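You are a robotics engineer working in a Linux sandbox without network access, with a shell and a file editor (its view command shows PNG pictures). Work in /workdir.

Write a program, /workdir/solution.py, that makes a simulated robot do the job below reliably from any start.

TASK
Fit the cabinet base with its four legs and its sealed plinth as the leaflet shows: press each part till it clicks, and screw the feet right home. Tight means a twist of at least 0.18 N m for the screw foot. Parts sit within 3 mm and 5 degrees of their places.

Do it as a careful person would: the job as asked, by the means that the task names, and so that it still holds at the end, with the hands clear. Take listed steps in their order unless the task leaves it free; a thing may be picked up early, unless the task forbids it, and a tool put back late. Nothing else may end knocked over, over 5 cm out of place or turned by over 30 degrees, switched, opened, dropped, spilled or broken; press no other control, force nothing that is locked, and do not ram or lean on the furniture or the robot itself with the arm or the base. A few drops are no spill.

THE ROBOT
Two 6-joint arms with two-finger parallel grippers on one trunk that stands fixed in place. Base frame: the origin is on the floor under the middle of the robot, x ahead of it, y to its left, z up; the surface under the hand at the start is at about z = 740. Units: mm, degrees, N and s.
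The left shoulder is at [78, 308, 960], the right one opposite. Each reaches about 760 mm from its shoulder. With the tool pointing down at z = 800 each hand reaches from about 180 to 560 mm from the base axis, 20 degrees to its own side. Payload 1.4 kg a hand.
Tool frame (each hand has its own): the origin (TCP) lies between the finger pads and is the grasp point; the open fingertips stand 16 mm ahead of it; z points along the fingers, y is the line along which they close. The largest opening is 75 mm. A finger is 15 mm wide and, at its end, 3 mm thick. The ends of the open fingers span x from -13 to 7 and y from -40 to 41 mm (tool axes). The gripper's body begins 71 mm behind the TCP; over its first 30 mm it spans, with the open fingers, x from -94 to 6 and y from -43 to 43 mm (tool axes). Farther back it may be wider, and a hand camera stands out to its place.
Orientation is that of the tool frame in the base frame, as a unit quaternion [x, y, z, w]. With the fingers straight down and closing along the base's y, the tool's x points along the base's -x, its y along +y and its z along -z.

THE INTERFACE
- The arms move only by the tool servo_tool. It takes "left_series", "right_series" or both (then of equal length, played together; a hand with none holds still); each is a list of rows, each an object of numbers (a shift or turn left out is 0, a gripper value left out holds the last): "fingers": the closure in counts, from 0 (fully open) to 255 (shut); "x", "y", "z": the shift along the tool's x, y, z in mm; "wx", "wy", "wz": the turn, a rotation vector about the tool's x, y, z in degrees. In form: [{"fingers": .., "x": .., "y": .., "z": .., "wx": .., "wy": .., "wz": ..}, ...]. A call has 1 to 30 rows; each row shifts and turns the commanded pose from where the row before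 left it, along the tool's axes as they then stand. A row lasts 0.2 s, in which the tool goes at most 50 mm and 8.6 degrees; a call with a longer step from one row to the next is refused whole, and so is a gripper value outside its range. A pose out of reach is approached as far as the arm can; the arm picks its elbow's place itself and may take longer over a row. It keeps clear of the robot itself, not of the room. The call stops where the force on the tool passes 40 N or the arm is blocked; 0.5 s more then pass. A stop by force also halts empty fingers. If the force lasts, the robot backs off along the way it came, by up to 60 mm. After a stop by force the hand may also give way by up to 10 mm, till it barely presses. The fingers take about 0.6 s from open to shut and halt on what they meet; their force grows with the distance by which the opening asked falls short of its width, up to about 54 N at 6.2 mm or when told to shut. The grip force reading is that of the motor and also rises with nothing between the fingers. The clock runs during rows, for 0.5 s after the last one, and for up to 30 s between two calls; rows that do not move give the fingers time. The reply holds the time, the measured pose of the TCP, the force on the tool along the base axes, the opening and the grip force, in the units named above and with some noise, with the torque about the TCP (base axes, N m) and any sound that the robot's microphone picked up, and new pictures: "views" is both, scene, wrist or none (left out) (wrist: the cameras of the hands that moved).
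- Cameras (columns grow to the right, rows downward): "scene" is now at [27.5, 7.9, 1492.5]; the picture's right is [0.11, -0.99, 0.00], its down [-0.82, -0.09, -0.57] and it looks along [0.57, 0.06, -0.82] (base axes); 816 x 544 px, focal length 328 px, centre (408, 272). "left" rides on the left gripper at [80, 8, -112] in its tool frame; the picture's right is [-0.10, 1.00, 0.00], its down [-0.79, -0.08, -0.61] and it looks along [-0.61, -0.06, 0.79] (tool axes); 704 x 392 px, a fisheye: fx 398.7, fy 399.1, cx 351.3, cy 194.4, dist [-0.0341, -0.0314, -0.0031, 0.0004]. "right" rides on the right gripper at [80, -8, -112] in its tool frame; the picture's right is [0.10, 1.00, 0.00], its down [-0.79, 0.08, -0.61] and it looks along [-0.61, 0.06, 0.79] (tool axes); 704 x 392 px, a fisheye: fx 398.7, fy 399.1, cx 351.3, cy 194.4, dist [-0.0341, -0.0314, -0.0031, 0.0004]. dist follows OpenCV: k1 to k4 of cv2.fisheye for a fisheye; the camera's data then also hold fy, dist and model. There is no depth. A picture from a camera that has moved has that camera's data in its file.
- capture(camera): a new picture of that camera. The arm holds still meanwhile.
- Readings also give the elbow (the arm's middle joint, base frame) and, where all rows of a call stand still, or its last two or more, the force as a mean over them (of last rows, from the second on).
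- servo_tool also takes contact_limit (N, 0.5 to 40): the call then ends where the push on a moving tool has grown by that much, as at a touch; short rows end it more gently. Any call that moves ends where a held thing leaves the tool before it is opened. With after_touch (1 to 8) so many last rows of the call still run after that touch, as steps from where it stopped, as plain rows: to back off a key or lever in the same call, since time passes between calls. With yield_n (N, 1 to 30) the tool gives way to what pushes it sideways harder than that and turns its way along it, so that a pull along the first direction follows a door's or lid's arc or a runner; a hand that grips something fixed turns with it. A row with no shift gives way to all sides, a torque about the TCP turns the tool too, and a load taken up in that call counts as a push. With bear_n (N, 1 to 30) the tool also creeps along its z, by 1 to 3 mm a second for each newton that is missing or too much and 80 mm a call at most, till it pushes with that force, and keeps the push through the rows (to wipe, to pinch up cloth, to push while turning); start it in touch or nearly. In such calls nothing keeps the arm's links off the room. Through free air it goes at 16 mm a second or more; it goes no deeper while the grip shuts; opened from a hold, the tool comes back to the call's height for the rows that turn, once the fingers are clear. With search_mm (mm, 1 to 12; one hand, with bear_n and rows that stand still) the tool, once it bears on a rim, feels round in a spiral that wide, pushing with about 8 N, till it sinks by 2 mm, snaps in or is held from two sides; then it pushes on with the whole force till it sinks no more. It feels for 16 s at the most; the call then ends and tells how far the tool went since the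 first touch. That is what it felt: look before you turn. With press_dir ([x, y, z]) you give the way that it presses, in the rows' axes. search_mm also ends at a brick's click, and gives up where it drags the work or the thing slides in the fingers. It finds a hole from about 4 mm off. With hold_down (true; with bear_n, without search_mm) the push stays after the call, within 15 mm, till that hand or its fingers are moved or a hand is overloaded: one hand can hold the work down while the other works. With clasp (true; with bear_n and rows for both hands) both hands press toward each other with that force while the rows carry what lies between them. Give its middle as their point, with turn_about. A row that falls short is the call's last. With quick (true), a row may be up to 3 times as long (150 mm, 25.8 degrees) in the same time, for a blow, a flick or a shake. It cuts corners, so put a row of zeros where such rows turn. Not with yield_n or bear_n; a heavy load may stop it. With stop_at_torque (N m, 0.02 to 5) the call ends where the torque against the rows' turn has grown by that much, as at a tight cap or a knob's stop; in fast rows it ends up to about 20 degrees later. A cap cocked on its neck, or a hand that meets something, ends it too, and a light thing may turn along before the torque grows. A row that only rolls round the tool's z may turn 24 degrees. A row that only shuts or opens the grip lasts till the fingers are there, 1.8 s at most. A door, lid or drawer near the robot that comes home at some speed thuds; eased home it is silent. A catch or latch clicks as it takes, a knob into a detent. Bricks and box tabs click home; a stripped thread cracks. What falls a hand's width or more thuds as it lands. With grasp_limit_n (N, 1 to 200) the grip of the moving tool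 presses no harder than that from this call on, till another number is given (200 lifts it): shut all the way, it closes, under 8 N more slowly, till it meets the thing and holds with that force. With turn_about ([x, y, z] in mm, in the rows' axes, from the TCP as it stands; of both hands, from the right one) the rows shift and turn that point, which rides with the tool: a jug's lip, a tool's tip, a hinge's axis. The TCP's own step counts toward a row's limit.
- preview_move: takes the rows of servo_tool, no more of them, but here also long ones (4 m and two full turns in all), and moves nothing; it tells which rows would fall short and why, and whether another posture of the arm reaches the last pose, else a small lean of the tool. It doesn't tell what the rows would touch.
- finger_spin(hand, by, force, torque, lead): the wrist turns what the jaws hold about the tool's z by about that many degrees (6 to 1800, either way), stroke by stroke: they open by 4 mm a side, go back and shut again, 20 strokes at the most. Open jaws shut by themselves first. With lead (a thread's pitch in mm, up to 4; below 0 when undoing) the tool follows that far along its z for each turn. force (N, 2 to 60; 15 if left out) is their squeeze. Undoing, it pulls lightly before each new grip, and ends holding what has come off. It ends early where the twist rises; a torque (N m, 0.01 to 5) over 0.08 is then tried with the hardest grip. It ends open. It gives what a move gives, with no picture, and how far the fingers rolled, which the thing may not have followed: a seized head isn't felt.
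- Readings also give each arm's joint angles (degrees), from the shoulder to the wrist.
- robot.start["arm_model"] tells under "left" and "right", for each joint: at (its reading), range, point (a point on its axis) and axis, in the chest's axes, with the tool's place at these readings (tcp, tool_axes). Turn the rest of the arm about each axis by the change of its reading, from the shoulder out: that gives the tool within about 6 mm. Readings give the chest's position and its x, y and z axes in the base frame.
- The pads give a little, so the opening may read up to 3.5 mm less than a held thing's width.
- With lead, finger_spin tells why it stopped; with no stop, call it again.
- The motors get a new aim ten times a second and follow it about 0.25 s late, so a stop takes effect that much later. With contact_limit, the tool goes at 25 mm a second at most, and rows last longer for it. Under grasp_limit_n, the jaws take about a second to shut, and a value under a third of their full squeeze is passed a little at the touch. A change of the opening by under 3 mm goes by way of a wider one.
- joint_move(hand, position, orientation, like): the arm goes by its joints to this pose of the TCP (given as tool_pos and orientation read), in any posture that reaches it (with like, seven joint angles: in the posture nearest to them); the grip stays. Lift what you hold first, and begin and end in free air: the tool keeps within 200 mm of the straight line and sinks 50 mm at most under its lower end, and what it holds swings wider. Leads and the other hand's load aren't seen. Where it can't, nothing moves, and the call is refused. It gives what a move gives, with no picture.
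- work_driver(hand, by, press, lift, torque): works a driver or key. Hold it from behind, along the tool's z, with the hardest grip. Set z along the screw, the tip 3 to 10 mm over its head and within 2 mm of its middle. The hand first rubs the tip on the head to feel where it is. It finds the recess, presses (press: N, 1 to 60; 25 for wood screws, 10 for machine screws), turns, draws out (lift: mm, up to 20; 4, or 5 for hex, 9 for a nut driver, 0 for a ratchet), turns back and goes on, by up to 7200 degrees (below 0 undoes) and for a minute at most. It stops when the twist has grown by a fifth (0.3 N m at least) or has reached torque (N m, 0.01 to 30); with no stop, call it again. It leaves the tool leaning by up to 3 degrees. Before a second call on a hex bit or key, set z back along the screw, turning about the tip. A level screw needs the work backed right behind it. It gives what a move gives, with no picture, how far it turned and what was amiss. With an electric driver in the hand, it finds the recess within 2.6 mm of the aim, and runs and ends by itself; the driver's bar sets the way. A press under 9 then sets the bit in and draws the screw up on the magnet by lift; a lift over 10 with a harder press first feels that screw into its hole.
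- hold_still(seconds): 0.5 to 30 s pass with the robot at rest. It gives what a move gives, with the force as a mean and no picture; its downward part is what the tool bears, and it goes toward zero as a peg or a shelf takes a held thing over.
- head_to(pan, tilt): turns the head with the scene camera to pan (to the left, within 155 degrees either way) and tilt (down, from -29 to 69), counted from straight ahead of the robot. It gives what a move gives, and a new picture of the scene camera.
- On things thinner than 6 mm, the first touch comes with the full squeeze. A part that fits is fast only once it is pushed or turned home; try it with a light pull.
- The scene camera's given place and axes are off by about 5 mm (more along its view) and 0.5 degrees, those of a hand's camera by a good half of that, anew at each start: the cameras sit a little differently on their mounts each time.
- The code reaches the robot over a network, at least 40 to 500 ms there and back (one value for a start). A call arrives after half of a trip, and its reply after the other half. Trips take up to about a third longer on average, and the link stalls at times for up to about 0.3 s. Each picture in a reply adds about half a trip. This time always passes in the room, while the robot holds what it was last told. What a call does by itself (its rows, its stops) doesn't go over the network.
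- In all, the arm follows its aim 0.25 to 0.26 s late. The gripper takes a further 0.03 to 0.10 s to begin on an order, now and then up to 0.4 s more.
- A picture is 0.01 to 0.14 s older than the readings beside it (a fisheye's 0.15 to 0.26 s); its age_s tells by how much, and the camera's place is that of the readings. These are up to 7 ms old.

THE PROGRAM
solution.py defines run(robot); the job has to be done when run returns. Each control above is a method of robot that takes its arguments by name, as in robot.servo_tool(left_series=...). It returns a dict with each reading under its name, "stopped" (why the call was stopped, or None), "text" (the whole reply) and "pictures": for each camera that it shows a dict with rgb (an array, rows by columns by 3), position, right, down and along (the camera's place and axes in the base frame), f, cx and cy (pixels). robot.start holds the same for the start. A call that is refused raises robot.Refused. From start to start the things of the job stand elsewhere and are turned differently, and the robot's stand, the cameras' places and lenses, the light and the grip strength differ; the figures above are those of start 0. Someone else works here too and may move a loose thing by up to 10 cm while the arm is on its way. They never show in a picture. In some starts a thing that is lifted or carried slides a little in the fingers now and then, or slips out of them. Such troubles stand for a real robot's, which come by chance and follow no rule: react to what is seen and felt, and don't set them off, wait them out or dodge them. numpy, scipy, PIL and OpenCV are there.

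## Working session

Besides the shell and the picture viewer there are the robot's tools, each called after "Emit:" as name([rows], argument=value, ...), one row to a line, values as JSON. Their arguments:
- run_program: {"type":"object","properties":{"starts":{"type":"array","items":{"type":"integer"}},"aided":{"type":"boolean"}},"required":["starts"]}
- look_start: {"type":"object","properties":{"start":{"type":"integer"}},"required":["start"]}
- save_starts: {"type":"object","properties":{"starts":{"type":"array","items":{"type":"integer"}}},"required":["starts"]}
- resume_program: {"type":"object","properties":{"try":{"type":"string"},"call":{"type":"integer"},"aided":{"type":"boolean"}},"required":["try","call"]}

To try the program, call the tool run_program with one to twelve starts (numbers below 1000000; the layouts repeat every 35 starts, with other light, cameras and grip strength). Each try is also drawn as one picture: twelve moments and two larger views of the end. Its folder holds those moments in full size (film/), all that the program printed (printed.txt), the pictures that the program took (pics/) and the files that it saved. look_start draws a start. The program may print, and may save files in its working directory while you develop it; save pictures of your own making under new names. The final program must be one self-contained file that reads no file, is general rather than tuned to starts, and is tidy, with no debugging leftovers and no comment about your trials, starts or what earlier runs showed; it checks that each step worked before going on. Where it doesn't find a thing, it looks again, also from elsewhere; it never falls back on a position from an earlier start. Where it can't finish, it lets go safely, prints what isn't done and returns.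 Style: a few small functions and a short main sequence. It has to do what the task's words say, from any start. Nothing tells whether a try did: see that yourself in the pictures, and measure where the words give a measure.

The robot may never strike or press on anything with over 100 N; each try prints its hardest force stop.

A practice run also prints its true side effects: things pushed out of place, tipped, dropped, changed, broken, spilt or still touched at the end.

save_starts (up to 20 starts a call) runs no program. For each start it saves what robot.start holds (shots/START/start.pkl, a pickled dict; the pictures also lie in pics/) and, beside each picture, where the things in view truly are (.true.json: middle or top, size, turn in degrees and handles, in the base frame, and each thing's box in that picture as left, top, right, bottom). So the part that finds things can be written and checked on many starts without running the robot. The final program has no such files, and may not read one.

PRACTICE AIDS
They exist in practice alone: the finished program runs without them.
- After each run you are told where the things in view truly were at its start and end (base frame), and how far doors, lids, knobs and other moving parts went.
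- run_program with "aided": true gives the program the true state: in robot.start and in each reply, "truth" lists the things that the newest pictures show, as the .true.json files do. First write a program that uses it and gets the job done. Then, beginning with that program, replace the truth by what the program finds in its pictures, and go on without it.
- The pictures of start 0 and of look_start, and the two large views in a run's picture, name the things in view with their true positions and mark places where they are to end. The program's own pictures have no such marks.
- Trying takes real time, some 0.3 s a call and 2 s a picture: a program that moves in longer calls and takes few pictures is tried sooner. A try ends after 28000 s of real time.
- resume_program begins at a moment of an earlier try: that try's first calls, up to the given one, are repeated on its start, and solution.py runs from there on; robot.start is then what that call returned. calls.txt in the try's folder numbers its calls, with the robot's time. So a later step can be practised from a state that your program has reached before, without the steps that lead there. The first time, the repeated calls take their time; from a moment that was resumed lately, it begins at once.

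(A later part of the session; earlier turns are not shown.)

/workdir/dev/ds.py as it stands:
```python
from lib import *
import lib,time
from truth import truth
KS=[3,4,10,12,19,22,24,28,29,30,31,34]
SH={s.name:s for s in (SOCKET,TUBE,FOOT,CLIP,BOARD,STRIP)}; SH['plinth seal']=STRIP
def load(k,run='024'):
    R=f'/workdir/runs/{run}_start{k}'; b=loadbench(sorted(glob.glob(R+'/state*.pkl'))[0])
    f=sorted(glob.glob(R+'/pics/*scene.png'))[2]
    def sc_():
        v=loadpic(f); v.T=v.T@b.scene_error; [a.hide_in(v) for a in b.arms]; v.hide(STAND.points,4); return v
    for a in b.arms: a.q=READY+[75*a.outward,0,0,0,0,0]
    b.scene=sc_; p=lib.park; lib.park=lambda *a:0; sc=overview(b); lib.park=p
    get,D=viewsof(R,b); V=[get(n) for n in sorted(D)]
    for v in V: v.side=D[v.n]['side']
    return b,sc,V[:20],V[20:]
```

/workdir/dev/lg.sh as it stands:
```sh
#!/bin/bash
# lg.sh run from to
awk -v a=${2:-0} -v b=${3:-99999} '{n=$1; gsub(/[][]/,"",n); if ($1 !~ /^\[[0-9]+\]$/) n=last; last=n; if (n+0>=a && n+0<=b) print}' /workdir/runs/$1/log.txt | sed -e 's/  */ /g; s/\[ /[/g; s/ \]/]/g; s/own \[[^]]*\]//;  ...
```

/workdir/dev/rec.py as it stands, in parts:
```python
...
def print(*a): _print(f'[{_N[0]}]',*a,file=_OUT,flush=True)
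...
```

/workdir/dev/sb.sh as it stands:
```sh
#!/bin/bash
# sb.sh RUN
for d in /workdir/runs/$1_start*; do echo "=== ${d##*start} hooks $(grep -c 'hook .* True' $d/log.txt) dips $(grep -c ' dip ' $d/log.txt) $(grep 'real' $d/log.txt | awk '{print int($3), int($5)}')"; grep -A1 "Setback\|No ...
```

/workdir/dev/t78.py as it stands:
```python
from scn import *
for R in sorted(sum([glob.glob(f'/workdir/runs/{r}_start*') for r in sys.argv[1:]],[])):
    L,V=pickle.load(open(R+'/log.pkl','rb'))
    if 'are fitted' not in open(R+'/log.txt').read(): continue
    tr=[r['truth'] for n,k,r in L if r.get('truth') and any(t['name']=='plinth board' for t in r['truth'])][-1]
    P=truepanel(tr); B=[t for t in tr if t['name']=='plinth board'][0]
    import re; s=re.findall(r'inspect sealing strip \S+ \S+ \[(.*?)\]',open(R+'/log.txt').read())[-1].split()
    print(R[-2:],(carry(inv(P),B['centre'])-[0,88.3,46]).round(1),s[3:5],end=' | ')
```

Emit:
run_program(starts=[112,115,117,118,119,120,121,122,123,124,125,126], aided=true)

```text
start 112: the program ran to its end; ended at 2159 s after 968 calls; force stops 1, the hardest at 40 N; side effects: none; picture: runs/035_start112/film.png
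truly, at the start (base frame, mm): cabinet base panel middle [426.0, -96.0, 749.0], turned -90.0 degrees; plinth clip middle [454.0, 154.0, 773.0], turned 63.0 degrees; plinth clip middle [470.0, -397.0, 773.0], turned -46.0 degrees; plinth board middle [436.0, -535.0, 792.0], turned -173.0 degrees; leg socket middle [583.0, 361.0, 757.0], turned -73.0 degrees; leg tube middle [306.0, 125.0, 786.0], turned -86.0 degrees; screw foot middle [671.0, 118.0, 759.0], turned 96.0 degrees; leg socket middle [310.0, -417.0, 771.0], turned -88.0 degrees; leg tube middle [307.0, -332.0, 786.0], turned -88.0 degrees; screw foot middle [637.0, -274.0, 759.0], turned -14.0 degrees; leg socket middle [488.0, 336.0, 757.0], turned -58.0 degrees; leg tube middle [386.0, 131.0, 786.0], turned -86.0 degrees; screw foot middle [716.0, 197.0, 759.0], turned 31.0 degrees; leg socket middle [390.0, -414.0, 771.0], turned -88.0 degrees; leg tube middle [386.0, -329.0, 786.0], turned -88.0 degrees; screw foot middle [613.0, -388.0, 760.0], turned 24.0 degrees
truly, at the end (base frame, mm): cabinet base panel middle [426.0, -96.0, 749.0], turned -90.0 degrees; plinth clip middle [480.0, 18.0, 794.0], turned -90.0 degrees; plinth clip middle [479.0, -211.0, 794.0], turned -90.0 degrees; plinth board middle [513.0, -96.0, 804.0], turned -90.0 degrees; leg socket middle [472.0, 19.0, 765.0], turned -105.0 degrees; leg tube middle [327.0, 19.0, 803.0], turned -86.0 degrees; screw foot middle [472.0, 19.0, 840.0], turned 109.0 degrees; leg socket middle [326.0, -211.0, 765.0], turned -42.0 degrees; leg tube middle [471.0, -211.0, 803.0], turned -72.0 degrees; screw foot middle [471.0, -211.0, 840.0], turned 18.0 degrees; leg socket middle [327.0, 19.0, 765.0], turned -43.0 degrees; leg tube middle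 [472.0, 19.0, 803.0], turned -86.0 degrees; screw foot middle [326.0, -211.0, 840.0], turned -26.0 degrees; leg socket middle [471.0, -211.0, 765.0], turned -43.0 degrees; leg tube middle [326.0, -211.0, 803.0], turned -58.0 degrees; screw foot middle [327.0, 19.0, 840.0], turned 108.0 degrees

start 115: the program ran to its end; ended at 1940 s after 953 calls; force stops 0; side effects: none; picture: runs/035_start115/film.png
truly, at the start (base frame, mm): cabinet base panel middle [353.0, -39.0, 749.0], turned -87.0 degrees; plinth clip middle [462.0, 184.0, 773.0], turned -53.0 degrees; plinth clip middle [445.0, -336.0, 773.0], turned 43.0 degrees; plinth board middle [357.0, -457.0, 792.0], turned -180.0 degrees; leg socket middle [360.0, 402.0, 758.0], turned -83.0 degrees; leg tube middle [225.0, 180.0, 786.0], turned -90.0 degrees; screw foot middle [385.0, 265.0, 762.0], turned -90.0 degrees; leg socket middle [348.0, -539.0, 757.0], turned 10.0 degrees; leg tube middle [237.0, -277.0, 786.0], turned -87.0 degrees; screw foot middle [540.0, -260.0, 760.0], turned 175.0 degrees; leg socket middle [483.0, 394.0, 766.0], turned 4.0 degrees; leg tube middle [548.0, 27.0, 779.0], turned -4.0 degrees; screw foot middle [465.0, 265.0, 762.0], turned -90.0 degrees; leg socket middle [201.0, -216.0, 758.0], turned -173.0 degrees; leg tube middle [317.0, -272.0, 786.0], turned -87.0 degrees; screw foot middle [543.0, -373.0, 760.0], turned 147.0 degrees
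truly, at the end (base frame, mm): cabinet base panel middle [353.0, -40.0, 749.0], turned -87.0 degrees; plinth clip middle [400.0, 79.0, 794.0], turned -86.0 degrees; plinth clip middle [414.0, -151.0, 794.0], turned -86.0 degrees; plinth board middle [441.0, -34.0, 804.0], turned -86.0 degrees; leg socket middle [391.0, 78.0, 765.0], turned -153.0 degrees; leg tube middle [246.0, 69.0, 803.0], turned -101.0 degrees; screw foot middle [391.0, 78.0, 840.0], turned -120.0 degrees; leg socket middle [405.0, -152.0, 765.0], turned 59.0 degrees; leg tube middle [260.0, -161.0, 803.0], turned -99.0 degrees; screw foot middle [260.0, -161.0, 840.0], turned 157.0 degrees; leg socket middle [246.0, 69.0, 765.0], turned -132.0 degrees; leg tube middle [391.0, 78.0, 803.0], turned -46.0 degrees; screw foot middle [246.0, 69.0, 840.0], turned -120.0 degrees; leg socket middle [260.0, -161.0, 765.0], turned 133.0 degrees; leg tube middle [405.0, -152.0, 803.0], turned -67.0 degrees; screw foot middle [405.0, -152.0, 840.0], turned 173.0 degrees

start 117: the program ran to its end; ended at 2002 s after 834 calls; force stops 0; side effects: none; picture: runs/035_start117/film.png
truly, at the start (base frame, mm): cabinet base panel middle [395.0, 9.0, 749.0], turned -93.0 degrees; plinth clip middle [500.0, 231.0, 773.0], turned 142.0 degrees; plinth clip middle [387.0, -222.0, 773.0], turned 116.0 degrees; plinth board middle [371.0, -443.0, 792.0], turned 163.0 degrees; leg socket middle [259.0, 409.0, 768.0], turned 130.0 degrees; leg tube middle [345.0, 517.0, 779.0], turned -173.0 degrees; screw foot middle [612.0, 356.0, 759.0], turned -72.0 degrees; leg socket middle [237.0, -301.0, 771.0], turned -89.0 degrees; leg tube middle [590.0, -76.0, 779.0], turned -27.0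 degrees; screw foot middle [397.0, -298.0, 762.0], turned -89.0 degrees; leg socket middle [396.0, 372.0, 768.0], turned -178.0 degrees; leg tube middle [355.0, 230.0, 786.0], turned -90.0 degrees; screw foot middle [515.0, 315.0, 762.0], turned -90.0 degrees; leg socket middle [317.0, -299.0, 771.0], turned -89.0 degrees; leg tube middle [316.0, -214.0, 786.0], turned -89.0 degrees; screw foot middle [602.0, -342.0, 759.0], turned 148.0 degrees
truly, at the end (base frame, mm): cabinet base panel middle [394.0, 9.0, 749.0], turned -93.0 degrees; plinth clip middle [454.0, 121.0, 794.0], turned -93.0 degrees; plinth clip middle [441.0, -109.0, 794.0], turned -93.0 degrees; plinth board middle [481.0, 5.0, 804.0], turned -93.0 degrees; leg socket middle [301.0, 130.0, 765.0], turned 67.0 degrees; leg tube middle [301.0, 130.0, 803.0], turned 109.0 degrees; screw foot middle [446.0, 121.0, 840.0], turned -74.0 degrees; leg socket middle [432.0, -108.0, 765.0], turned -107.0 degrees; leg tube middle [432.0, -108.0, 803.0], turned -45.0 degrees; screw foot middle [288.0, -100.0, 840.0], turned -22.0 degrees; leg socket middle [446.0, 121.0, 765.0], turned -141.0 degrees; leg tube middle [446.0, 121.0, 803.0], turned -93.0 degrees; screw foot middle [301.0, 130.0, 840.0], turned -172.0 degrees; leg socket middle [288.0, -100.0, 765.0], turned -47.0 degrees; leg tube middle [288.0, -100.0, 803.0], turned -63.0 degrees; screw foot middle [432.0, -108.0, 840.0], turned -172.0 degrees

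start 118: the program ran to its end; ended at 1894 s after 898 calls; force stops 0; side effects: none; picture: runs/035_start118/film.png
truly, at the start (base frame, mm): cabinet base panel middle [504.0, 50.0, 749.0], turned -99.0 degrees; plinth clip middle [501.0, 310.0, 773.0], turned -35.0 degrees; plinth clip middle [463.0, -200.0, 773.0], turned 117.0 degrees; plinth board middle [486.0, -401.0, 792.0], turned 177.0 degrees; leg socket middle [488.0, 443.0, 758.0], turned 163.0 degrees; leg tube middle [325.0, 280.0, 786.0], turned -90.0 degrees; screw foot middle [578.0, 574.0, 759.0], turned -117.0 degrees; leg socket middle [319.0, -281.0, 771.0], turned -90.0 degrees; leg tube middle [320.0, -196.0, 786.0], turned -90.0 degrees; screw foot middle [479.0, -282.0, 762.0], turned -90.0 degrees; leg socket middle [643.0, 414.0, 757.0], turned -91.0 degrees; leg tube middle [405.0, 280.0, 786.0], turned -90.0 degrees; screw foot middle [640.0, 329.0, 759.0], turned 171.0 degrees; leg socket middle [645.0, -54.0, 758.0], turned -90.0 degrees; leg tube middle [656.0, -182.0, 779.0], turned -93.0 degrees; screw foot middle [618.0, -293.0, 760.0], turned -107.0 degrees
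truly, at the end (base frame, mm): cabinet base panel middle [450.0, 47.0, 749.0], turned -105.0 degrees; plinth clip middle [529.0, 145.0, 794.0], turned -104.0 degrees; plinth clip middle [472.0, -78.0, 794.0], turned -104.0 degrees; plinth board middle [533.0, 25.0, 804.0], turned -104.0 degrees; leg socket middle [382.0, 183.0, 765.0], turned -128.0 degrees; leg tube middle [382.0, 183.0, 803.0], turned -104.0 degrees; screw foot middle [522.0, 147.0, 840.0], turned -131.0 degrees; leg socket middle [324.0, -39.0, 765.0], turned -60.0 degrees; leg tube middle [324.0, -39.0, 803.0], turned -60.0 degrees; screw foot middle [324.0, -39.0, 840.0], turned -33.0 degrees; leg socket middle [522.0, 147.0, 765.0], turned -166.0 degrees; leg tube middle [522.0, 147.0, 803.0], turned -104.0 degrees; screw foot middle [382.0, 183.0, 840.0], turned 168.0 degrees; leg socket middle [464.0, -76.0, 765.0], turned -75.0 degrees; leg tube middle [464.0, -76.0, 803.0], turned -93.0 degrees; screw foot middle [464.0, -76.0, 840.0], turned -56.0 degrees

start 119: the program ran to its end; ended at 2262 s after 1059 calls; force stops 0; side effects: none; picture: runs/035_start119/film.png
truly, at the start (base frame, mm): cabinet base panel middle [311.0, -101.0, 749.0], turned -94.0 degrees; plinth clip middle [382.0, 127.0, 773.0], turned 151.0 degrees; plinth clip middle [417.0, -404.0, 773.0], turned -144.0 degrees; plinth board middle [409.0, -502.0, 792.0], turned 175.0 degrees; leg socket middle [488.0, 383.0, 758.0], turned -40.0 degrees; leg tube middle [585.0, 178.0, 779.0], turned 170.0 degrees; screw foot middle [385.0, 215.0, 762.0], turned -90.0 degrees; leg socket middle [225.0, -415.0, 771.0], turned -90.0 degrees; leg tube middle [225.0, -330.0, 786.0], turned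 -90.0 degrees; screw foot middle [525.0, -229.0, 759.0], turned 13.0 degrees; leg socket middle [332.0, 362.0, 758.0], turned 34.0 degrees; leg tube middle [305.0, 130.0, 786.0], turned -90.0 degrees; screw foot middle [465.0, 215.0, 762.0], turned -90.0 degrees; leg socket middle [340.0, -615.0, 757.0], turned -150.0 degrees; leg tube middle [305.0, -330.0, 786.0], turned -90.0 degrees; screw foot middle [627.0, -384.0, 759.0], turned 156.0 degrees
truly, at the end (base frame, mm): cabinet base panel middle [328.0, -98.0, 749.0], turned -97.0 degrees; plinth clip middle [394.0, 10.0, 794.0], turned -97.0 degrees; plinth clip middle [367.0, -219.0, 794.0], turned -97.0 degrees; plinth board middle [414.0, -109.0, 804.0], turned -97.0 degrees; leg socket middle [386.0, 11.0, 765.0], turned -92.0 degrees; leg tube middle [386.0, 11.0, 803.0], turned 132.0 degrees; screw foot middle [242.0, 28.0, 840.0], turned -116.0 degrees; leg socket middle [215.0, -200.0, 765.0], turned -52.0 degrees; leg tube middle [215.0, -200.0, 803.0], turned 23.0 degrees; screw foot middle [215.0, -200.0, 840.0], turned -135.0 degrees; leg socket middle [242.0, 28.0, 765.0], turned 8.0 degrees; leg tube middle [242.0, 28.0, 803.0], turned -111.0 degrees; screw foot middle [386.0, 11.0, 840.0], turned -101.0 degrees; leg socket middle [359.0, -218.0, 765.0], turned -97.0 degrees; leg tube middle [359.0, -218.0, 803.0], turned -83.0 degrees; screw foot middle [359.0, -218.0, 840.0], turned -148.0 degrees

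start 120: the program ran to its end; ended at 1861 s after 898 calls; force stops 0; side effects: none; picture: runs/035_start120/film.png
truly, at the start (base frame, mm): cabinet base panel middle [373.0, -37.0, 749.0], turned -91.0 degrees; plinth clip middle [462.0, 184.0, 773.0], turned 80.0 degrees; plinth clip middle [464.0, -290.0, 773.0], turned -110.0 degrees; plinth board middle [398.0, -465.0, 792.0], turned -179.0 degrees; leg socket middle [442.0, 346.0, 757.0], turned 179.0 degrees; leg tube middle [275.0, 180.0, 786.0], turned -90.0 degrees; screw foot middle [701.0, 257.0, 759.0], turned -157.0 degrees; leg socket middle [251.0, -340.0, 771.0], turned -98.0 degrees; leg tube middle [264.0, -256.0, 786.0], turned -98.0 degrees; screw foot middle [562.0, -286.0, 760.0], turned -161.0 degrees; leg socket middle [586.0, 29.0, 757.0], turned -18.0 degrees; leg tube middle [284.0, 348.0, 779.0], turned -92.0 degrees; screw foot middle [515.0, 265.0, 762.0], turned -90.0 degrees; leg socket middle [375.0, -548.0, 757.0], turned -13.0 degrees; leg tube middle [704.0, -289.0, 779.0], turned 74.0 degrees; screw foot middle [489.0, -375.0, 762.0], turned -98.0 degrees
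truly, at the end (base frame, mm): cabinet base panel middle [372.0, -37.0, 749.0], turned -91.0 degrees; plinth clip middle [427.0, 76.0, 794.0], turned -92.0 degrees; plinth clip middle [424.0, -153.0, 794.0], turned -91.0 degrees; plinth board middle [460.0, -38.0, 804.0], turned -91.0 degrees; leg socket middle [274.0, 79.0, 765.0], turned 103.0 degrees; leg tube middle [419.0, 77.0, 803.0], turned -91.0 degrees; screw foot middle [419.0, 77.0, 840.0], turned -153.0 degrees; leg socket middle [416.0, -153.0, 765.0], turned -24.0 degrees; leg tube middle [271.0, -151.0, 803.0], turned -85.0 degrees; screw foot middle [416.0, -153.0, 840.0], turned -125.0 degrees; leg socket middle [419.0, 77.0, 765.0], turned -3.0 degrees; leg tube middle [274.0, 79.0, 803.0], turned -152.0 degrees; screw foot middle [274.0, 79.0, 840.0], turned -109.0 degrees; leg socket middle [271.0, -151.0, 765.0], turned 92.0 degrees; leg tube middle [416.0, -153.0, 803.0], turned 59.0 degrees; screw foot middle [271.0, -151.0, 840.0], turned -34.0 degrees

start 121: the program ran to its end; ended at 1728 s after 843 calls; force stops 0; side effects: none; picture: runs/035_start121/film.png
truly, at the start (base frame, mm): cabinet base panel middle [420.0, -64.0, 749.0], turned -91.0 degrees; plinth clip middle [440.0, 193.0, 773.0], turned -118.0 degrees; plinth clip middle [476.0, -359.0, 773.0], turned -141.0 degrees; plinth board middle [369.0, -451.0, 792.0], turned -180.0 degrees; leg socket middle [437.0, 428.0, 757.0], turned 58.0 degrees; leg tube middle [234.0, 112.0, 779.0], turned 165.0 degrees; screw foot middle [424.0, 290.0, 762.0], turned -90.0 degrees; leg socket middle [265.0, -368.0, 771.0], turned -89.0 degrees; leg tube middle [263.0, -283.0, 786.0], turned -89.0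 degrees; screw foot middle [478.0, -533.0, 759.0], turned -95.0 degrees; leg socket middle [594.0, 84.0, 757.0], turned 6.0 degrees; leg tube middle [344.0, 205.0, 786.0], turned -90.0 degrees; screw foot middle [600.0, 231.0, 759.0], turned -164.0 degrees; leg socket middle [345.0, -367.0, 771.0], turned -89.0 degrees; leg tube middle [620.0, -203.0, 779.0], turned -102.0 degrees; screw foot middle [556.0, -356.0, 761.0], turned 68.0 degrees
truly, at the end (base frame, mm): cabinet base panel middle [421.0, -64.0, 749.0], turned -91.0 degrees; plinth clip middle [477.0, 50.0, 794.0], turned -91.0 degrees; plinth clip middle [472.0, -180.0, 794.0], turned -91.0 degrees; plinth board middle [509.0, -65.0, 804.0], turned -91.0 degrees; leg socket middle [324.0, 53.0, 765.0], turned -49.0 degrees; leg tube middle [324.0, 53.0, 803.0], turned 164.0 degrees; screw foot middle [324.0, 53.0, 840.0], turned -124.0 degrees; leg socket middle [463.0, -180.0, 765.0], turned -75.0 degrees; leg tube middle [319.0, -177.0, 803.0], turned -60.0 degrees; screw foot middle [319.0, -177.0, 840.0], turned -13.0 degrees; leg socket middle [469.0, 50.0, 765.0], turned -10.0 degrees; leg tube middle [469.0, 50.0, 803.0], turned -106.0 degrees; screw foot middle [469.0, 50.0, 840.0], turned -147.0 degrees; leg socket middle [319.0, -177.0, 765.0], turned -59.0 degrees; leg tube middle [463.0, -180.0, 803.0], turned -103.0 degrees; screw foot middle [463.0, -180.0, 840.0], turned 92.0 degrees

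start 122: the program ran to its end; ended at 1955 s after 875 calls; force stops 0; side effects: none; picture: runs/035_start122/film.png
truly, at the start (base frame, mm): cabinet base panel middle [398.0, 10.0, 749.0], turned -90.0 degrees; plinth clip middle [436.0, 238.0, 773.0], turned -50.0 degrees; plinth clip middle [480.0, -237.0, 773.0], turned 133.0 degrees; plinth board middle [443.0, -449.0, 792.0], turned 164.0 degrees; leg socket middle [401.0, 567.0, 757.0], turned -76.0 degrees; leg tube middle [275.0, 230.0, 786.0], turned -90.0 degrees; screw foot middle [301.0, 439.0, 759.0], turned -93.0 degrees; leg socket middle [260.0, -302.0, 771.0], turned -93.0 degrees; leg tube middle [586.0, -248.0, 779.0], turned -176.0 degrees; screw foot middle [698.0, -228.0, 759.0], turned -17.0 degrees; leg socket middle [566.0, 74.0, 757.0], turned 127.0 degrees; leg tube middle [355.0, 230.0, 786.0], turned -90.0 degrees; screw foot middle [657.0, 371.0, 759.0], turned -176.0 degrees; leg socket middle [340.0, -306.0, 771.0], turned -93.0 degrees; leg tube middle [345.0, -221.0, 786.0], turned -93.0 degrees; screw foot middle [500.0, -315.0, 762.0], turned -93.0 degrees
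truly, at the end (base frame, mm): cabinet base panel middle [398.0, 10.0, 749.0], turned -90.0 degrees; plinth clip middle [452.0, 125.0, 794.0], turned -90.0 degrees; plinth clip middle [452.0, -104.0, 794.0], turned -90.0 degrees; plinth board middle [487.0, 10.0, 804.0], turned -90.0 degrees; leg socket middle [298.0, 125.0, 765.0], turned -151.0 degrees; leg tube middle [443.0, 125.0, 803.0], turned -105.0 degrees; screw foot middle [298.0, 125.0, 840.0], turned -131.0 degrees; leg socket middle [443.0, -105.0, 765.0], turned -33.0 degrees; leg tube middle [443.0, -105.0, 803.0], turned -146.0 degrees; screw foot middle [443.0, 125.0, 840.0], turned 42.0 degrees; leg socket middle [443.0, 125.0, 765.0], turned 105.0 degrees; leg tube middle [298.0, 125.0, 803.0], turned -120.0 degrees; screw foot middle [443.0, -105.0, 840.0], turned 154.0 degrees; leg socket middle [298.0, -105.0, 765.0], turned -48.0 degrees; leg tube middle [298.0, -105.0, 803.0], turned -63.0 degrees; screw foot middle [298.0, -105.0, 840.0], turned -34.0 degrees

start 123: the program ran to its end; ended at 1808 s after 881 calls; force stops 0; side effects: none; picture: runs/035_start123/film.png
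truly, at the start (base frame, mm): cabinet base panel middle [321.0, -41.0, 749.0], turned -85.0 degrees; plinth clip middle [412.0, 184.0, 773.0], turned 80.0 degrees; plinth clip middle [342.0, -281.0, 773.0], turned 125.0 degrees; plinth board middle [342.0, -464.0, 792.0], turned -178.0 degrees; leg socket middle [289.0, 348.0, 757.0], turned 0.0 degrees; leg tube middle [225.0, 180.0, 786.0], turned -90.0 degrees; screw foot middle [550.0, 182.0, 759.0], turned -106.0 degrees; leg socket middle [219.0, -366.0, 771.0], turned -85.0 degrees; leg tube middle [560.0, -347.0, 779.0], turned -90.0 degrees; screw foot middle [359.0, -595.0, 759.0], turned -38.0 degrees; leg socket middle [478.0, 433.0, 757.0], turned 162.0 degrees; leg tube middle [305.0, 180.0, 786.0], turned -90.0 degrees; screw foot middle [227.0, 477.0, 759.0], turned 0.0 degrees; leg socket middle [196.0, -237.0, 770.0], turned 51.0 degrees; leg tube middle [561.0, -200.0, 779.0], turned 60.0 degrees; screw foot middle [458.0, -346.0, 762.0], turned -85.0 degrees
truly, at the end (base frame, mm): cabinet base panel middle [332.0, -42.0, 749.0], turned -87.0 degrees; plinth clip middle [379.0, 76.0, 794.0], turned -87.0 degrees; plinth clip middle [392.0, -153.0, 794.0], turned -87.0 degrees; plinth board middle [420.0, -36.0, 804.0], turned -87.0 degrees; leg socket middle [225.0, 67.0, 765.0], turned -101.0 degrees; leg tube middle [370.0, 76.0, 803.0], turned -176.0 degrees; screw foot middle [370.0, 76.0, 840.0], turned -106.0 degrees; leg socket middle [384.0, -154.0, 765.0], turned -113.0 degrees; leg tube middle [239.0, -162.0, 803.0], turned -11.0 degrees; screw foot middle [239.0, -162.0, 840.0], turned 60.0 degrees; leg socket middle [370.0, 76.0, 765.0], turned 105.0 degrees; leg tube middle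 [225.0, 67.0, 803.0], turned -117.0 degrees; screw foot middle [225.0, 67.0, 840.0], turned -53.0 degrees; leg socket middle [239.0, -162.0, 765.0], turned 99.0 degrees; leg tube middle [384.0, -154.0, 803.0], turned 64.0 degrees; screw foot middle [384.0, -154.0, 840.0], turned -45.0 degrees

start 124: the program ran to its end; ended at 1059 s after 510 calls; force stops 0; side effects: none; picture: runs/035_start124/film.png
truly, at the start (base frame, mm): cabinet base panel middle [389.0, 13.0, 749.0], turned -93.0 degrees; plinth clip middle [415.0, 310.0, 773.0], turned 121.0 degrees; plinth clip middle [472.0, -232.0, 773.0], turned 28.0 degrees; plinth board middle [453.0, -456.0, 792.0], turned 160.0 degrees; leg socket middle [251.0, 435.0, 758.0], turned -93.0 degrees; leg tube middle [549.0, 491.0, 779.0], turned -114.0 degrees; screw foot middle [614.0, 330.0, 759.0], turned 129.0 degrees; leg socket middle [315.0, -212.0, 771.0], turned -111.0 degrees; leg tube middle [241.0, -221.0, 786.0], turned -89.0 degrees; screw foot middle [403.0, -303.0, 762.0], turned -89.0 degrees; leg socket middle [370.0, 488.0, 757.0], turned -43.0 degrees; leg tube middle [355.0, 230.0, 786.0], turned -90.0 degrees; screw foot middle [599.0, 235.0, 759.0], turned 63.0 degrees; leg socket middle [323.0, -304.0, 771.0], turned -89.0 degrees; leg tube middle [583.0, -211.0, 779.0], turned 170.0 degrees; screw foot middle [644.0, -287.0, 759.0], turned 29.0 degrees
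truly, at the end (base frame, mm): cabinet base panel middle [389.0, 13.0, 749.0], turned -93.0 degrees; plinth clip middle [449.0, 241.0, 773.0], turned 110.0 degrees; plinth clip middle [437.0, -104.0, 794.0], turned -93.0 degrees; plinth board middle [453.0, -456.0, 792.0], turned 160.0 degrees; leg socket middle [295.0, 132.0, 765.0], turned 159.0 degrees; leg tube middle [440.0, 126.0, 803.0], turned -149.0 degrees; screw foot middle [614.0, 330.0, 759.0], turned 129.0 degrees; leg socket middle [429.0, -104.0, 765.0], turned -99.0 degrees; leg tube middle [284.0, -97.0, 803.0], turned -92.0 degrees; screw foot middle [403.0, -303.0, 762.0], turned -89.0 degrees; leg socket middle [440.0, 126.0, 765.0], turned -17.0 degrees; leg tube middle [295.0, 132.0, 803.0], turned -108.0 degrees; screw foot middle [599.0, 235.0, 759.0], turned 63.0 degrees; leg socket middle [284.0, -97.0, 765.0], turned -47.0 degrees; leg tube middle [429.0, -104.0, 803.0], turned -178.0 degrees; screw foot middle [644.0, -287.0, 759.0], turned 29.0 degrees

start 125: the program ran to its end; ended at 2122 s after 886 calls; force stops 0; side effects: none; picture: runs/035_start125/film.png
truly, at the start (base frame, mm): cabinet base panel middle [412.0, -43.0, 749.0], turned -95.0 degrees; plinth clip middle [530.0, 185.0, 773.0], turned -126.0 degrees; plinth clip middle [526.0, -276.0, 773.0], turned -101.0 degrees; plinth board middle [473.0, -564.0, 786.0], turned 9.0 degrees; leg socket middle [429.0, 126.0, 768.0], turned 30.0 degrees; leg tube middle [304.0, 198.0, 786.0], turned -95.0 degrees; screw foot middle [471.0, 268.0, 762.0], turned -95.0 degrees; leg socket middle [324.0, -360.0, 771.0], turned -89.0 degrees; leg tube middle [323.0, -275.0, 786.0], turned -89.0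 degrees; screw foot middle [484.0, -357.0, 762.0], turned -89.0 degrees; leg socket middle [324.0, 397.0, 757.0], turned 37.0 degrees; leg tube middle [570.0, 455.0, 779.0], turned -112.0 degrees; screw foot middle [654.0, -45.0, 759.0], turned -5.0 degrees; leg socket middle [404.0, -359.0, 771.0], turned -89.0 degrees; leg tube middle [403.0, -274.0, 786.0], turned -89.0 degrees; screw foot middle [649.0, -302.0, 759.0], turned -96.0 degrees
truly, at the end (base frame, mm): cabinet base panel middle [414.0, -41.0, 749.0], turned -95.0 degrees; plinth clip middle [476.0, 69.0, 794.0], turned -95.0 degrees; plinth clip middle [456.0, -160.0, 794.0], turned -95.0 degrees; plinth board middle [500.0, -48.0, 804.0], turned -95.0 degrees; leg socket middle [468.0, 70.0, 765.0], turned 26.0 degrees; leg tube middle [324.0, 83.0, 803.0], turned -100.0 degrees; screw foot middle [324.0, 83.0, 840.0], turned -113.0 degrees; leg socket middle [304.0, -147.0, 765.0], turned -48.0 degrees; leg tube middle [449.0, -159.0, 803.0], turned -64.0 degrees; screw foot middle [304.0, -147.0, 840.0], turned -39.0 degrees; leg socket middle [324.0, 83.0, 765.0], turned -58.0 degrees; leg tube middle [468.0, 70.0, 803.0], turned -163.0 degrees; screw foot middle [449.0, -159.0, 840.0], turned 38.0 degrees; leg socket middle [449.0, -159.0, 765.0], turned -49.0 degrees; leg tube middle [304.0, -147.0, 803.0], turned -64.0 degrees; screw foot middle [468.0, 70.0, 840.0], turned -22.0 degrees

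start 126: the program ran to its end; ended at 1956 s after 923 calls; force stops 0; side effects: none; picture: runs/035_start126/film.png
truly, at the start (base frame, mm): cabinet base panel middle [397.0, -66.0, 749.0], turned -91.0 degrees; plinth clip middle [428.0, 177.0, 773.0], turned 79.0 degrees; plinth clip middle [499.0, -286.0, 773.0], turned 121.0 degrees; plinth board middle [416.0, -550.0, 786.0], turned 2.0 degrees; leg socket middle [456.0, 367.0, 758.0], turned -121.0 degrees; leg tube middle [241.0, 176.0, 786.0], turned -91.0 degrees; screw foot middle [587.0, 231.0, 759.0], turned 70.0 degrees; leg socket middle [251.0, -460.0, 757.0], turned -46.0 degrees; leg tube middle [275.0, -280.0, 786.0], turned -90.0 degrees; screw foot middle [435.0, -365.0, 762.0], turned -90.0 degrees; leg socket middle [285.0, 348.0, 757.0], turned -176.0 degrees; leg tube middle [321.0, 174.0, 786.0], turned -91.0 degrees; screw foot middle [593.0, 32.0, 759.0], turned -25.0 degrees; leg socket middle [355.0, -365.0, 771.0], turned -90.0 degrees; leg tube middle [355.0, -280.0, 786.0], turned -90.0 degrees; screw foot middle [603.0, -93.0, 759.0], turned -52.0 degrees
truly, at the end (base frame, mm): cabinet base panel middle [396.0, -66.0, 749.0], turned -91.0 degrees; plinth clip middle [451.0, 49.0, 794.0], turned -91.0 degrees; plinth clip middle [448.0, -181.0, 794.0], turned -90.0 degrees; plinth board middle [484.0, -66.0, 804.0], turned -91.0 degrees; leg socket middle [443.0, 48.0, 765.0], turned -152.0 degrees; leg tube middle [298.0, 50.0, 803.0], turned -91.0 degrees; screw foot middle [298.0, 50.0, 840.0], turned 130.0 degrees; leg socket middle [440.0, -182.0, 765.0], turned -32.0 degrees; leg tube middle [295.0, -180.0, 803.0], turned -61.0 degrees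; screw foot middle [295.0, -180.0, 840.0], turned -34.0 degrees; leg socket middle [298.0, 50.0, 765.0], turned 93.0 degrees; leg tube middle [443.0, 48.0, 803.0], turned -92.0 degrees; screw foot middle [443.0, 48.0, 840.0], turned 19.0 degrees; leg socket middle [295.0, -180.0, 765.0], turned -46.0 degrees; leg tube middle [440.0, -182.0, 803.0], turned -77.0 degrees; screw foot middle [440.0, -182.0, 840.0], turned -27.0 degrees
```

```bash
cd /workdir; dev/sb.sh 035 | cut -c1-170; cd dev; python t78.py 035; grep -n -B6 -A6 'passed\|40 N' ../runs/035_start112/log.txt | cut -c1-220 | head -40
```

```text
=== 112 hooks 2 dips 16 2859 203
[102] Setback: the leg socket is not where it was  @put_in, pick_up, take_hold]
[366] Setback: the plinth clip is not where it was  @put_in, pick_up, look_again]
[414] Setback: the screw foot is not where it was  @put_in, pick_up, take_hold]
[917] Setback: the left arm was stopped in row 7 (left hand): the force on the tool passed its limit at 40 N (the readings are from after the stop); the commanded pose is
[968] The legs and the plinth are fitted.
=== 115 hooks 1 dips 16 2662 237
[171] Setback: the leg socket is not where it was  @put_in, regrip, fetch, pick_up, take_hold]
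[206] Setback: the leg socket is not where it was  @put_in, regrip, fetch, pick_up, take_hold]
[274] Setback: the leg socket is not where it was  @put_in, pick_up, look_again]
[953] The legs and the plinth are fitted.
=== 117 hooks 1 dips 16 2665 166
[322] Setback: a plinth clip is not quite home  @put_in, insert, finish]
[834] The legs and the plinth are fitted.
=== 118 hooks 1 dips 17 2587 159
[877] Setback: the panel is not where it was  @put_in, insert, finish, looks_home, look_at_work, panel_in]
[898] The legs and the plinth are fitted.
=== 119 hooks 1 dips 21 3026 218
[362] Setback: the plinth clip is not where it was  @put_in, pick_up, take_hold]
[487] Setback: the screw foot is not where it was  @put_in, pick_up, look_again]
[1059] The legs and the plinth are fitted.
=== 120 hooks 1 dips 16 2722 179
[658] Setback: the screw foot is not where it was  @put_in, pick_up, take_hold]
[827] Setback: the sealing strip is not where it was  @put_in, pick_up, take_hold]
[898] The legs and the plinth are fitted.
=== 121 hooks 1 dips 16 2475 159
[778] Setback: a plinth board is not quite home  @put_in, insert, finish]
[843] The legs and the plinth are fitted.
=== 122 hooks 1 dips 15 2745 166
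[875] The legs and the plinth are fitted.
=== 123 hooks 1 dips 17 2558 169
[797] Setback: a plinth board is not quite home  @put_in, insert, finish]
[860] Setback: a sealing strip is not quite home  @put_in, insert, finish]
[881] The legs and the plinth are fitted.
=== 124 hooks 0 dips 9 1595 143
[354] Setback: the plinth clip is not where it was  @put_in, pick_up, look_again]
[373] Setback: the plinth clip is not where it was  @put_in, pick_up, take_hold]
[392] Setback: the plinth clip is not where it was  @put_in, pick_up, take_hold]
[411] Setback: the plinth clip is not where it was  @put_in, pick_up, take_hold]
[430] Setback: the plinth clip is not where it was  @put_in, pick_up, take_hold]
[449] Setback: the plinth clip is not where it was  @put_in, pick_up, take_hold]
[476] Setback: the plinth clip is not where it was  @put_in, pick_up, take_hold]
[504] Setback: the plinth clip is not where it was  @put_in, pick_up, take_hold]
[510] Not done: plinth clip, screw foot, plinth board, sealing strip
=== 125 hooks 1 dips 16 2761 170
[307] Setback: a plinth clip is not quite home  @put_in, insert, finish]
[886] The legs and the plinth are fitted.
=== 126 hooks 1 dips 17 2721 185
[643] Setback: the screw foot is not where it was  @put_in, pick_up, look_again]
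[665] Setback: the screw foot is not where it was  @put_in, pick_up, take_hold]
[689] Setback: the screw foot is not where it was  @put_in, pick_up, take_hold]
[923] The legs and the plinth are fitted.
12 [-0.3 -1.7  0. ] ['-0.7', '-1.6'] | 15 [-0.5 -0.1  0. ] ['-0.6', '0.'] | 17 [-1.  -1.4  0. ] ['-0.6', '-2.3'] | 18 [ 0.1 -2.2  0. ] ['0.3', '-1.9'] | 19 [ 0.7 -1.4  0. ] ['-0.', '-1.3'] | 20 [-0.4 -0.7  0. ] ['-0.2', '-0.9'] | 21 [-1.1 -0.5  0. ] ['-0.5', '-0.'] | 22 [0.  0.7 0. ] ['-0.6', '0.3'] | 23 [-0.4 -0.1  0. ] ['0.5', '0.4'] | 25 [-0.1 -1.7  0. ] ['-0.4', '-1.6'] | 26 [-1.4 -0.7  0. ] ['-0.3', '-0.8'] | 540-[910]     ease 0 0.0 [18.2 -4.7 27.8] rot [3.2 0.2 0.3] F [-3.   3.   6.7] 
541-[911]     push 11.5 [-1.9  7.8 -4.6] rot [-1.3  3.5  0. ] F [ 4.7 -3.3  8.1] 
542-[912]     ease 0 0.0 [17.6 -2.6 25.3] rot [3.5 1.  0.3] F [-18.6  13.4   8. ] 
543-[913]     push 13 [-1.8  9.2 -4.7] rot [-0.8  3.8  0.1] F [ 4.7 -3.7 11.4] 
544-[914]     ease 0 0.0 [16.6 -0.9 22.4] rot [3.5 1.7 0.3] F [-10.7   8.6   8.8] 
545-[915]     push 15 [-3.1 11.6 -8.3] rot [-0.8  4.5  0.1] F [ 3.6 -3.2 14.2] 
546:[917]    >> ['stopped in row 7 (left hand): the force on the tool passed its limit at 40 N (the readings are from after the stop); the commanded pose is now the measured one'] stopped in row 7 (left hand): the force 
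547:[917] Setback: the left arm was stopped in row 7 (left hand): the force on the tool passed its limit at 40 N (the readings are from after the stop); the commanded pose is now the measured one
548-[917] 8 ['run', 'work', 'fit_next', 'put_in', 'insert', 'hook_on', 'move', 'follow']
549-[931] panel moved 0.9571920441913088 [ 0.1  0.1 -0.2 -4.1 -6.  -1.5]
550-[932] panel moved 0.9580416886802088 [ 0.1  0.1 -0.2 -4.1 -6.  -1.5]
551-[933] == t 2074.7 cpu 197 home 15
552-[933] choose sealing strip [[133.0]] [35] [47] (0,)
553-[933] plan sealing strip right [ 0.  93.3] pitch 30 [-84.5   0.   12.8] 20
```

```bash
cd /workdir/dev; timeout 300 python dry.py 10 4 2>&1 | cut -c1-150 | head -12; python -c "
import pickle,collections; print(collections.Counter(n for n,T in pickle.load(open('/tmp/things10.pkl','rb'))))"
```

```text
Setback: the left arm was x
9 ['run', 'work', 'fit_next', 'put_in', 'insert', 'enter', 'poise', 'hop', 'follow']
Setback: no leg socket is to be seen
5 ['run', 'work', 'fit_next', 'put_in', 'choose']
Setback: no leg socket is to be seen
5 ['run', 'work', 'fit_next', 'put_in', 'choose']
Setback: no leg socket is to be seen
5 ['run', 'work', 'fit_next', 'put_in', 'choose']
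Not done: leg socket, leg tube, plinth clip, screw foot, plinth board, sealing strip
77 calls 176.20000000000002 s
Counter({'screw foot': 4, 'leg tube': 4, 'leg socket': 3, 'tray': 2, 'plinth clip': 2, "robot's stand": 1, 'base panel': 1, 'leaflet': 1, 'plinth board': 1, 'sealing strip': 1})
```

```bash
cd /workdir; ls src dev; wc -l src/*.py; W=170 dev/lg.sh 035_start124 350 420
```

```text
dev:
base0.py
base1.py
cal.pkl
cal2.pkl
chk.py
dims.pkl
dims.py
dry.py
ds.py
e1.py
e2.py
e3.py
e4.py
e5.py
e6.py
e7.py
ed.py
endview.py
fin.sh
flk.py
kin.py
lastscene.py
lg.sh
lib.py
m0.py
m1.py
m10.py
m11.py
m12.py
m2.py
m3.py
m4.py
m5.py
m6.py
m7.py
m8.py
m9.py
mk.sh
mont.py
mr.py
pt.py
rec.py
sb.sh
scn.py
scn2.py
sm.py
t1.py
t10.py
t11.py
t12.py
t13.py
t14.py
t15.py
t15b.py
t16.py
t17.py
t18.py
t19.py
t2.py
t20.py
t21.py
t22.py
t23.py
t24.py
t25.py
t26.py
t27.py
t28.py
t29.py
t3.py
t30.py
t31.py
t32.py
t33.py
t34.py
t35.py
t36.py
t37.py
t38.py
t39.py
t4.py
t40.py
t41.py
t42.py
t43.py
t44.py
t45.py
t46.py
t47.py
t48.py
t48.sh
t49.py
t5.py
t50.py
t51.py
t52.py
t53.py
t54.py
t55.py
t56.py
t6.py
t60.py
t61.py
t62.py
t63.py
t64.py
t65.py
t66.py
t67.py
t68.py
t7.py
t70.py
t71.py
t72.py
t73.py
t74.py
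t75.py
t76.py
t77.py
t78.py
t79.py
t8.py
t80.py
t81.py
t9.py
t90.py
t91.py
t92.py
t93.py
t94.py
t95.py
th.py
truth.py
v0.py
wn.py
x.py

src:
a_geometry.py
b_shapes.py
c_views.py
d_arm.py
e_bench.py
f_calibrate.py
g_survey.py
h_grasp.py
i_insert.py
j_screw.py
k_plinth.py
l_main.py
    96 src/a_geometry.py
   149 src/b_shapes.py
   202 src/c_views.py
   244 src/d_arm.py
   163 src/e_bench.py
   119 src/f_calibrate.py
   389 src/g_survey.py
   274 src/h_grasp.py
   189 src/i_insert.py
   112 src/j_screw.py
    77 src/k_plinth.py
   194 src/l_main.py
  2208 total
[351] == t 724.9 cpu 117 home 9
[351] choose plinth clip [[41]] [29] [27] (0,)
[351] plan plinth clip left [-115. 45.] pitch 0 [0. 8.7 11.5] 57
[354] pick plinth clip left [423.7 313.8 773.] 0 0.05 [-0. 0. -1.5 -2.5 -4.4 0.1]
[354] Setback: the plinth clip is not where it was
[354] 6 ['run', 'work', 'fit_next', 'put_in', 'pick_up', 'look_again']
[367] looked left 1 62 2 [0.]
[368] part plinth clip 0.85 [460.4 241.2 771.8] 0 True
[369] == t 764.5 cpu 120 home 9
[369] choose plinth clip [[46]] [22] [27] (0,)
[369] plan plinth clip left [-115. 45.] pitch 0 [0. 8.7 11.5] 57
[371] pick plinth clip left [460.4 241.2 773.1] 0 0.84 [0.1 0. 0.2 0. 1.3 -1.2]
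[373] Setback: the plinth clip is not where it was
[373] 6 ['run', 'work', 'fit_next', 'put_in', 'pick_up', 'take_hold']
[386] looked left 1 62 2 [0.]
[387] part plinth clip 0.82 [459.6 242.1 771.8] 0 True
[388] == t 802.6 cpu 123 home 9
[388] choose plinth clip [[46]] [22] [27] (0,)
[388] plan plinth clip left [-115. 45.] pitch 0 [0. 8.7 11.5] 57
[390] pick plinth clip left [459.6 242.1 773.1] 0 0.85 [0.1 0.1 0.2 -1. 0.9 -1.]
[392] Setback: the plinth clip is not where it was
[392] 6 ['run', 'work', 'fit_next', 'put_in', 'pick_up', 'take_hold']
[405] looked left 1 62 2 [0.]
[406] part plinth clip 0.81 [459.9 241.4 771.6] 0 True
[407] == t 840.9 cpu 126 home 9
[407] choose plinth clip [[47]] [22] [27] (0,)
[407] plan plinth clip left [-115. 45.] pitch 0 [0. 8.7 11.5] 57
[409] pick plinth clip left [459.9 241.4 773.1] 0 0.83 [0.1 0.1 0.4 -0.1 0.9 -1.]
[411] Setback: the plinth clip is not where it was
[411] 6 ['run', 'work', 'fit_next', 'put_in', 'pick_up', 'take_hold']
```

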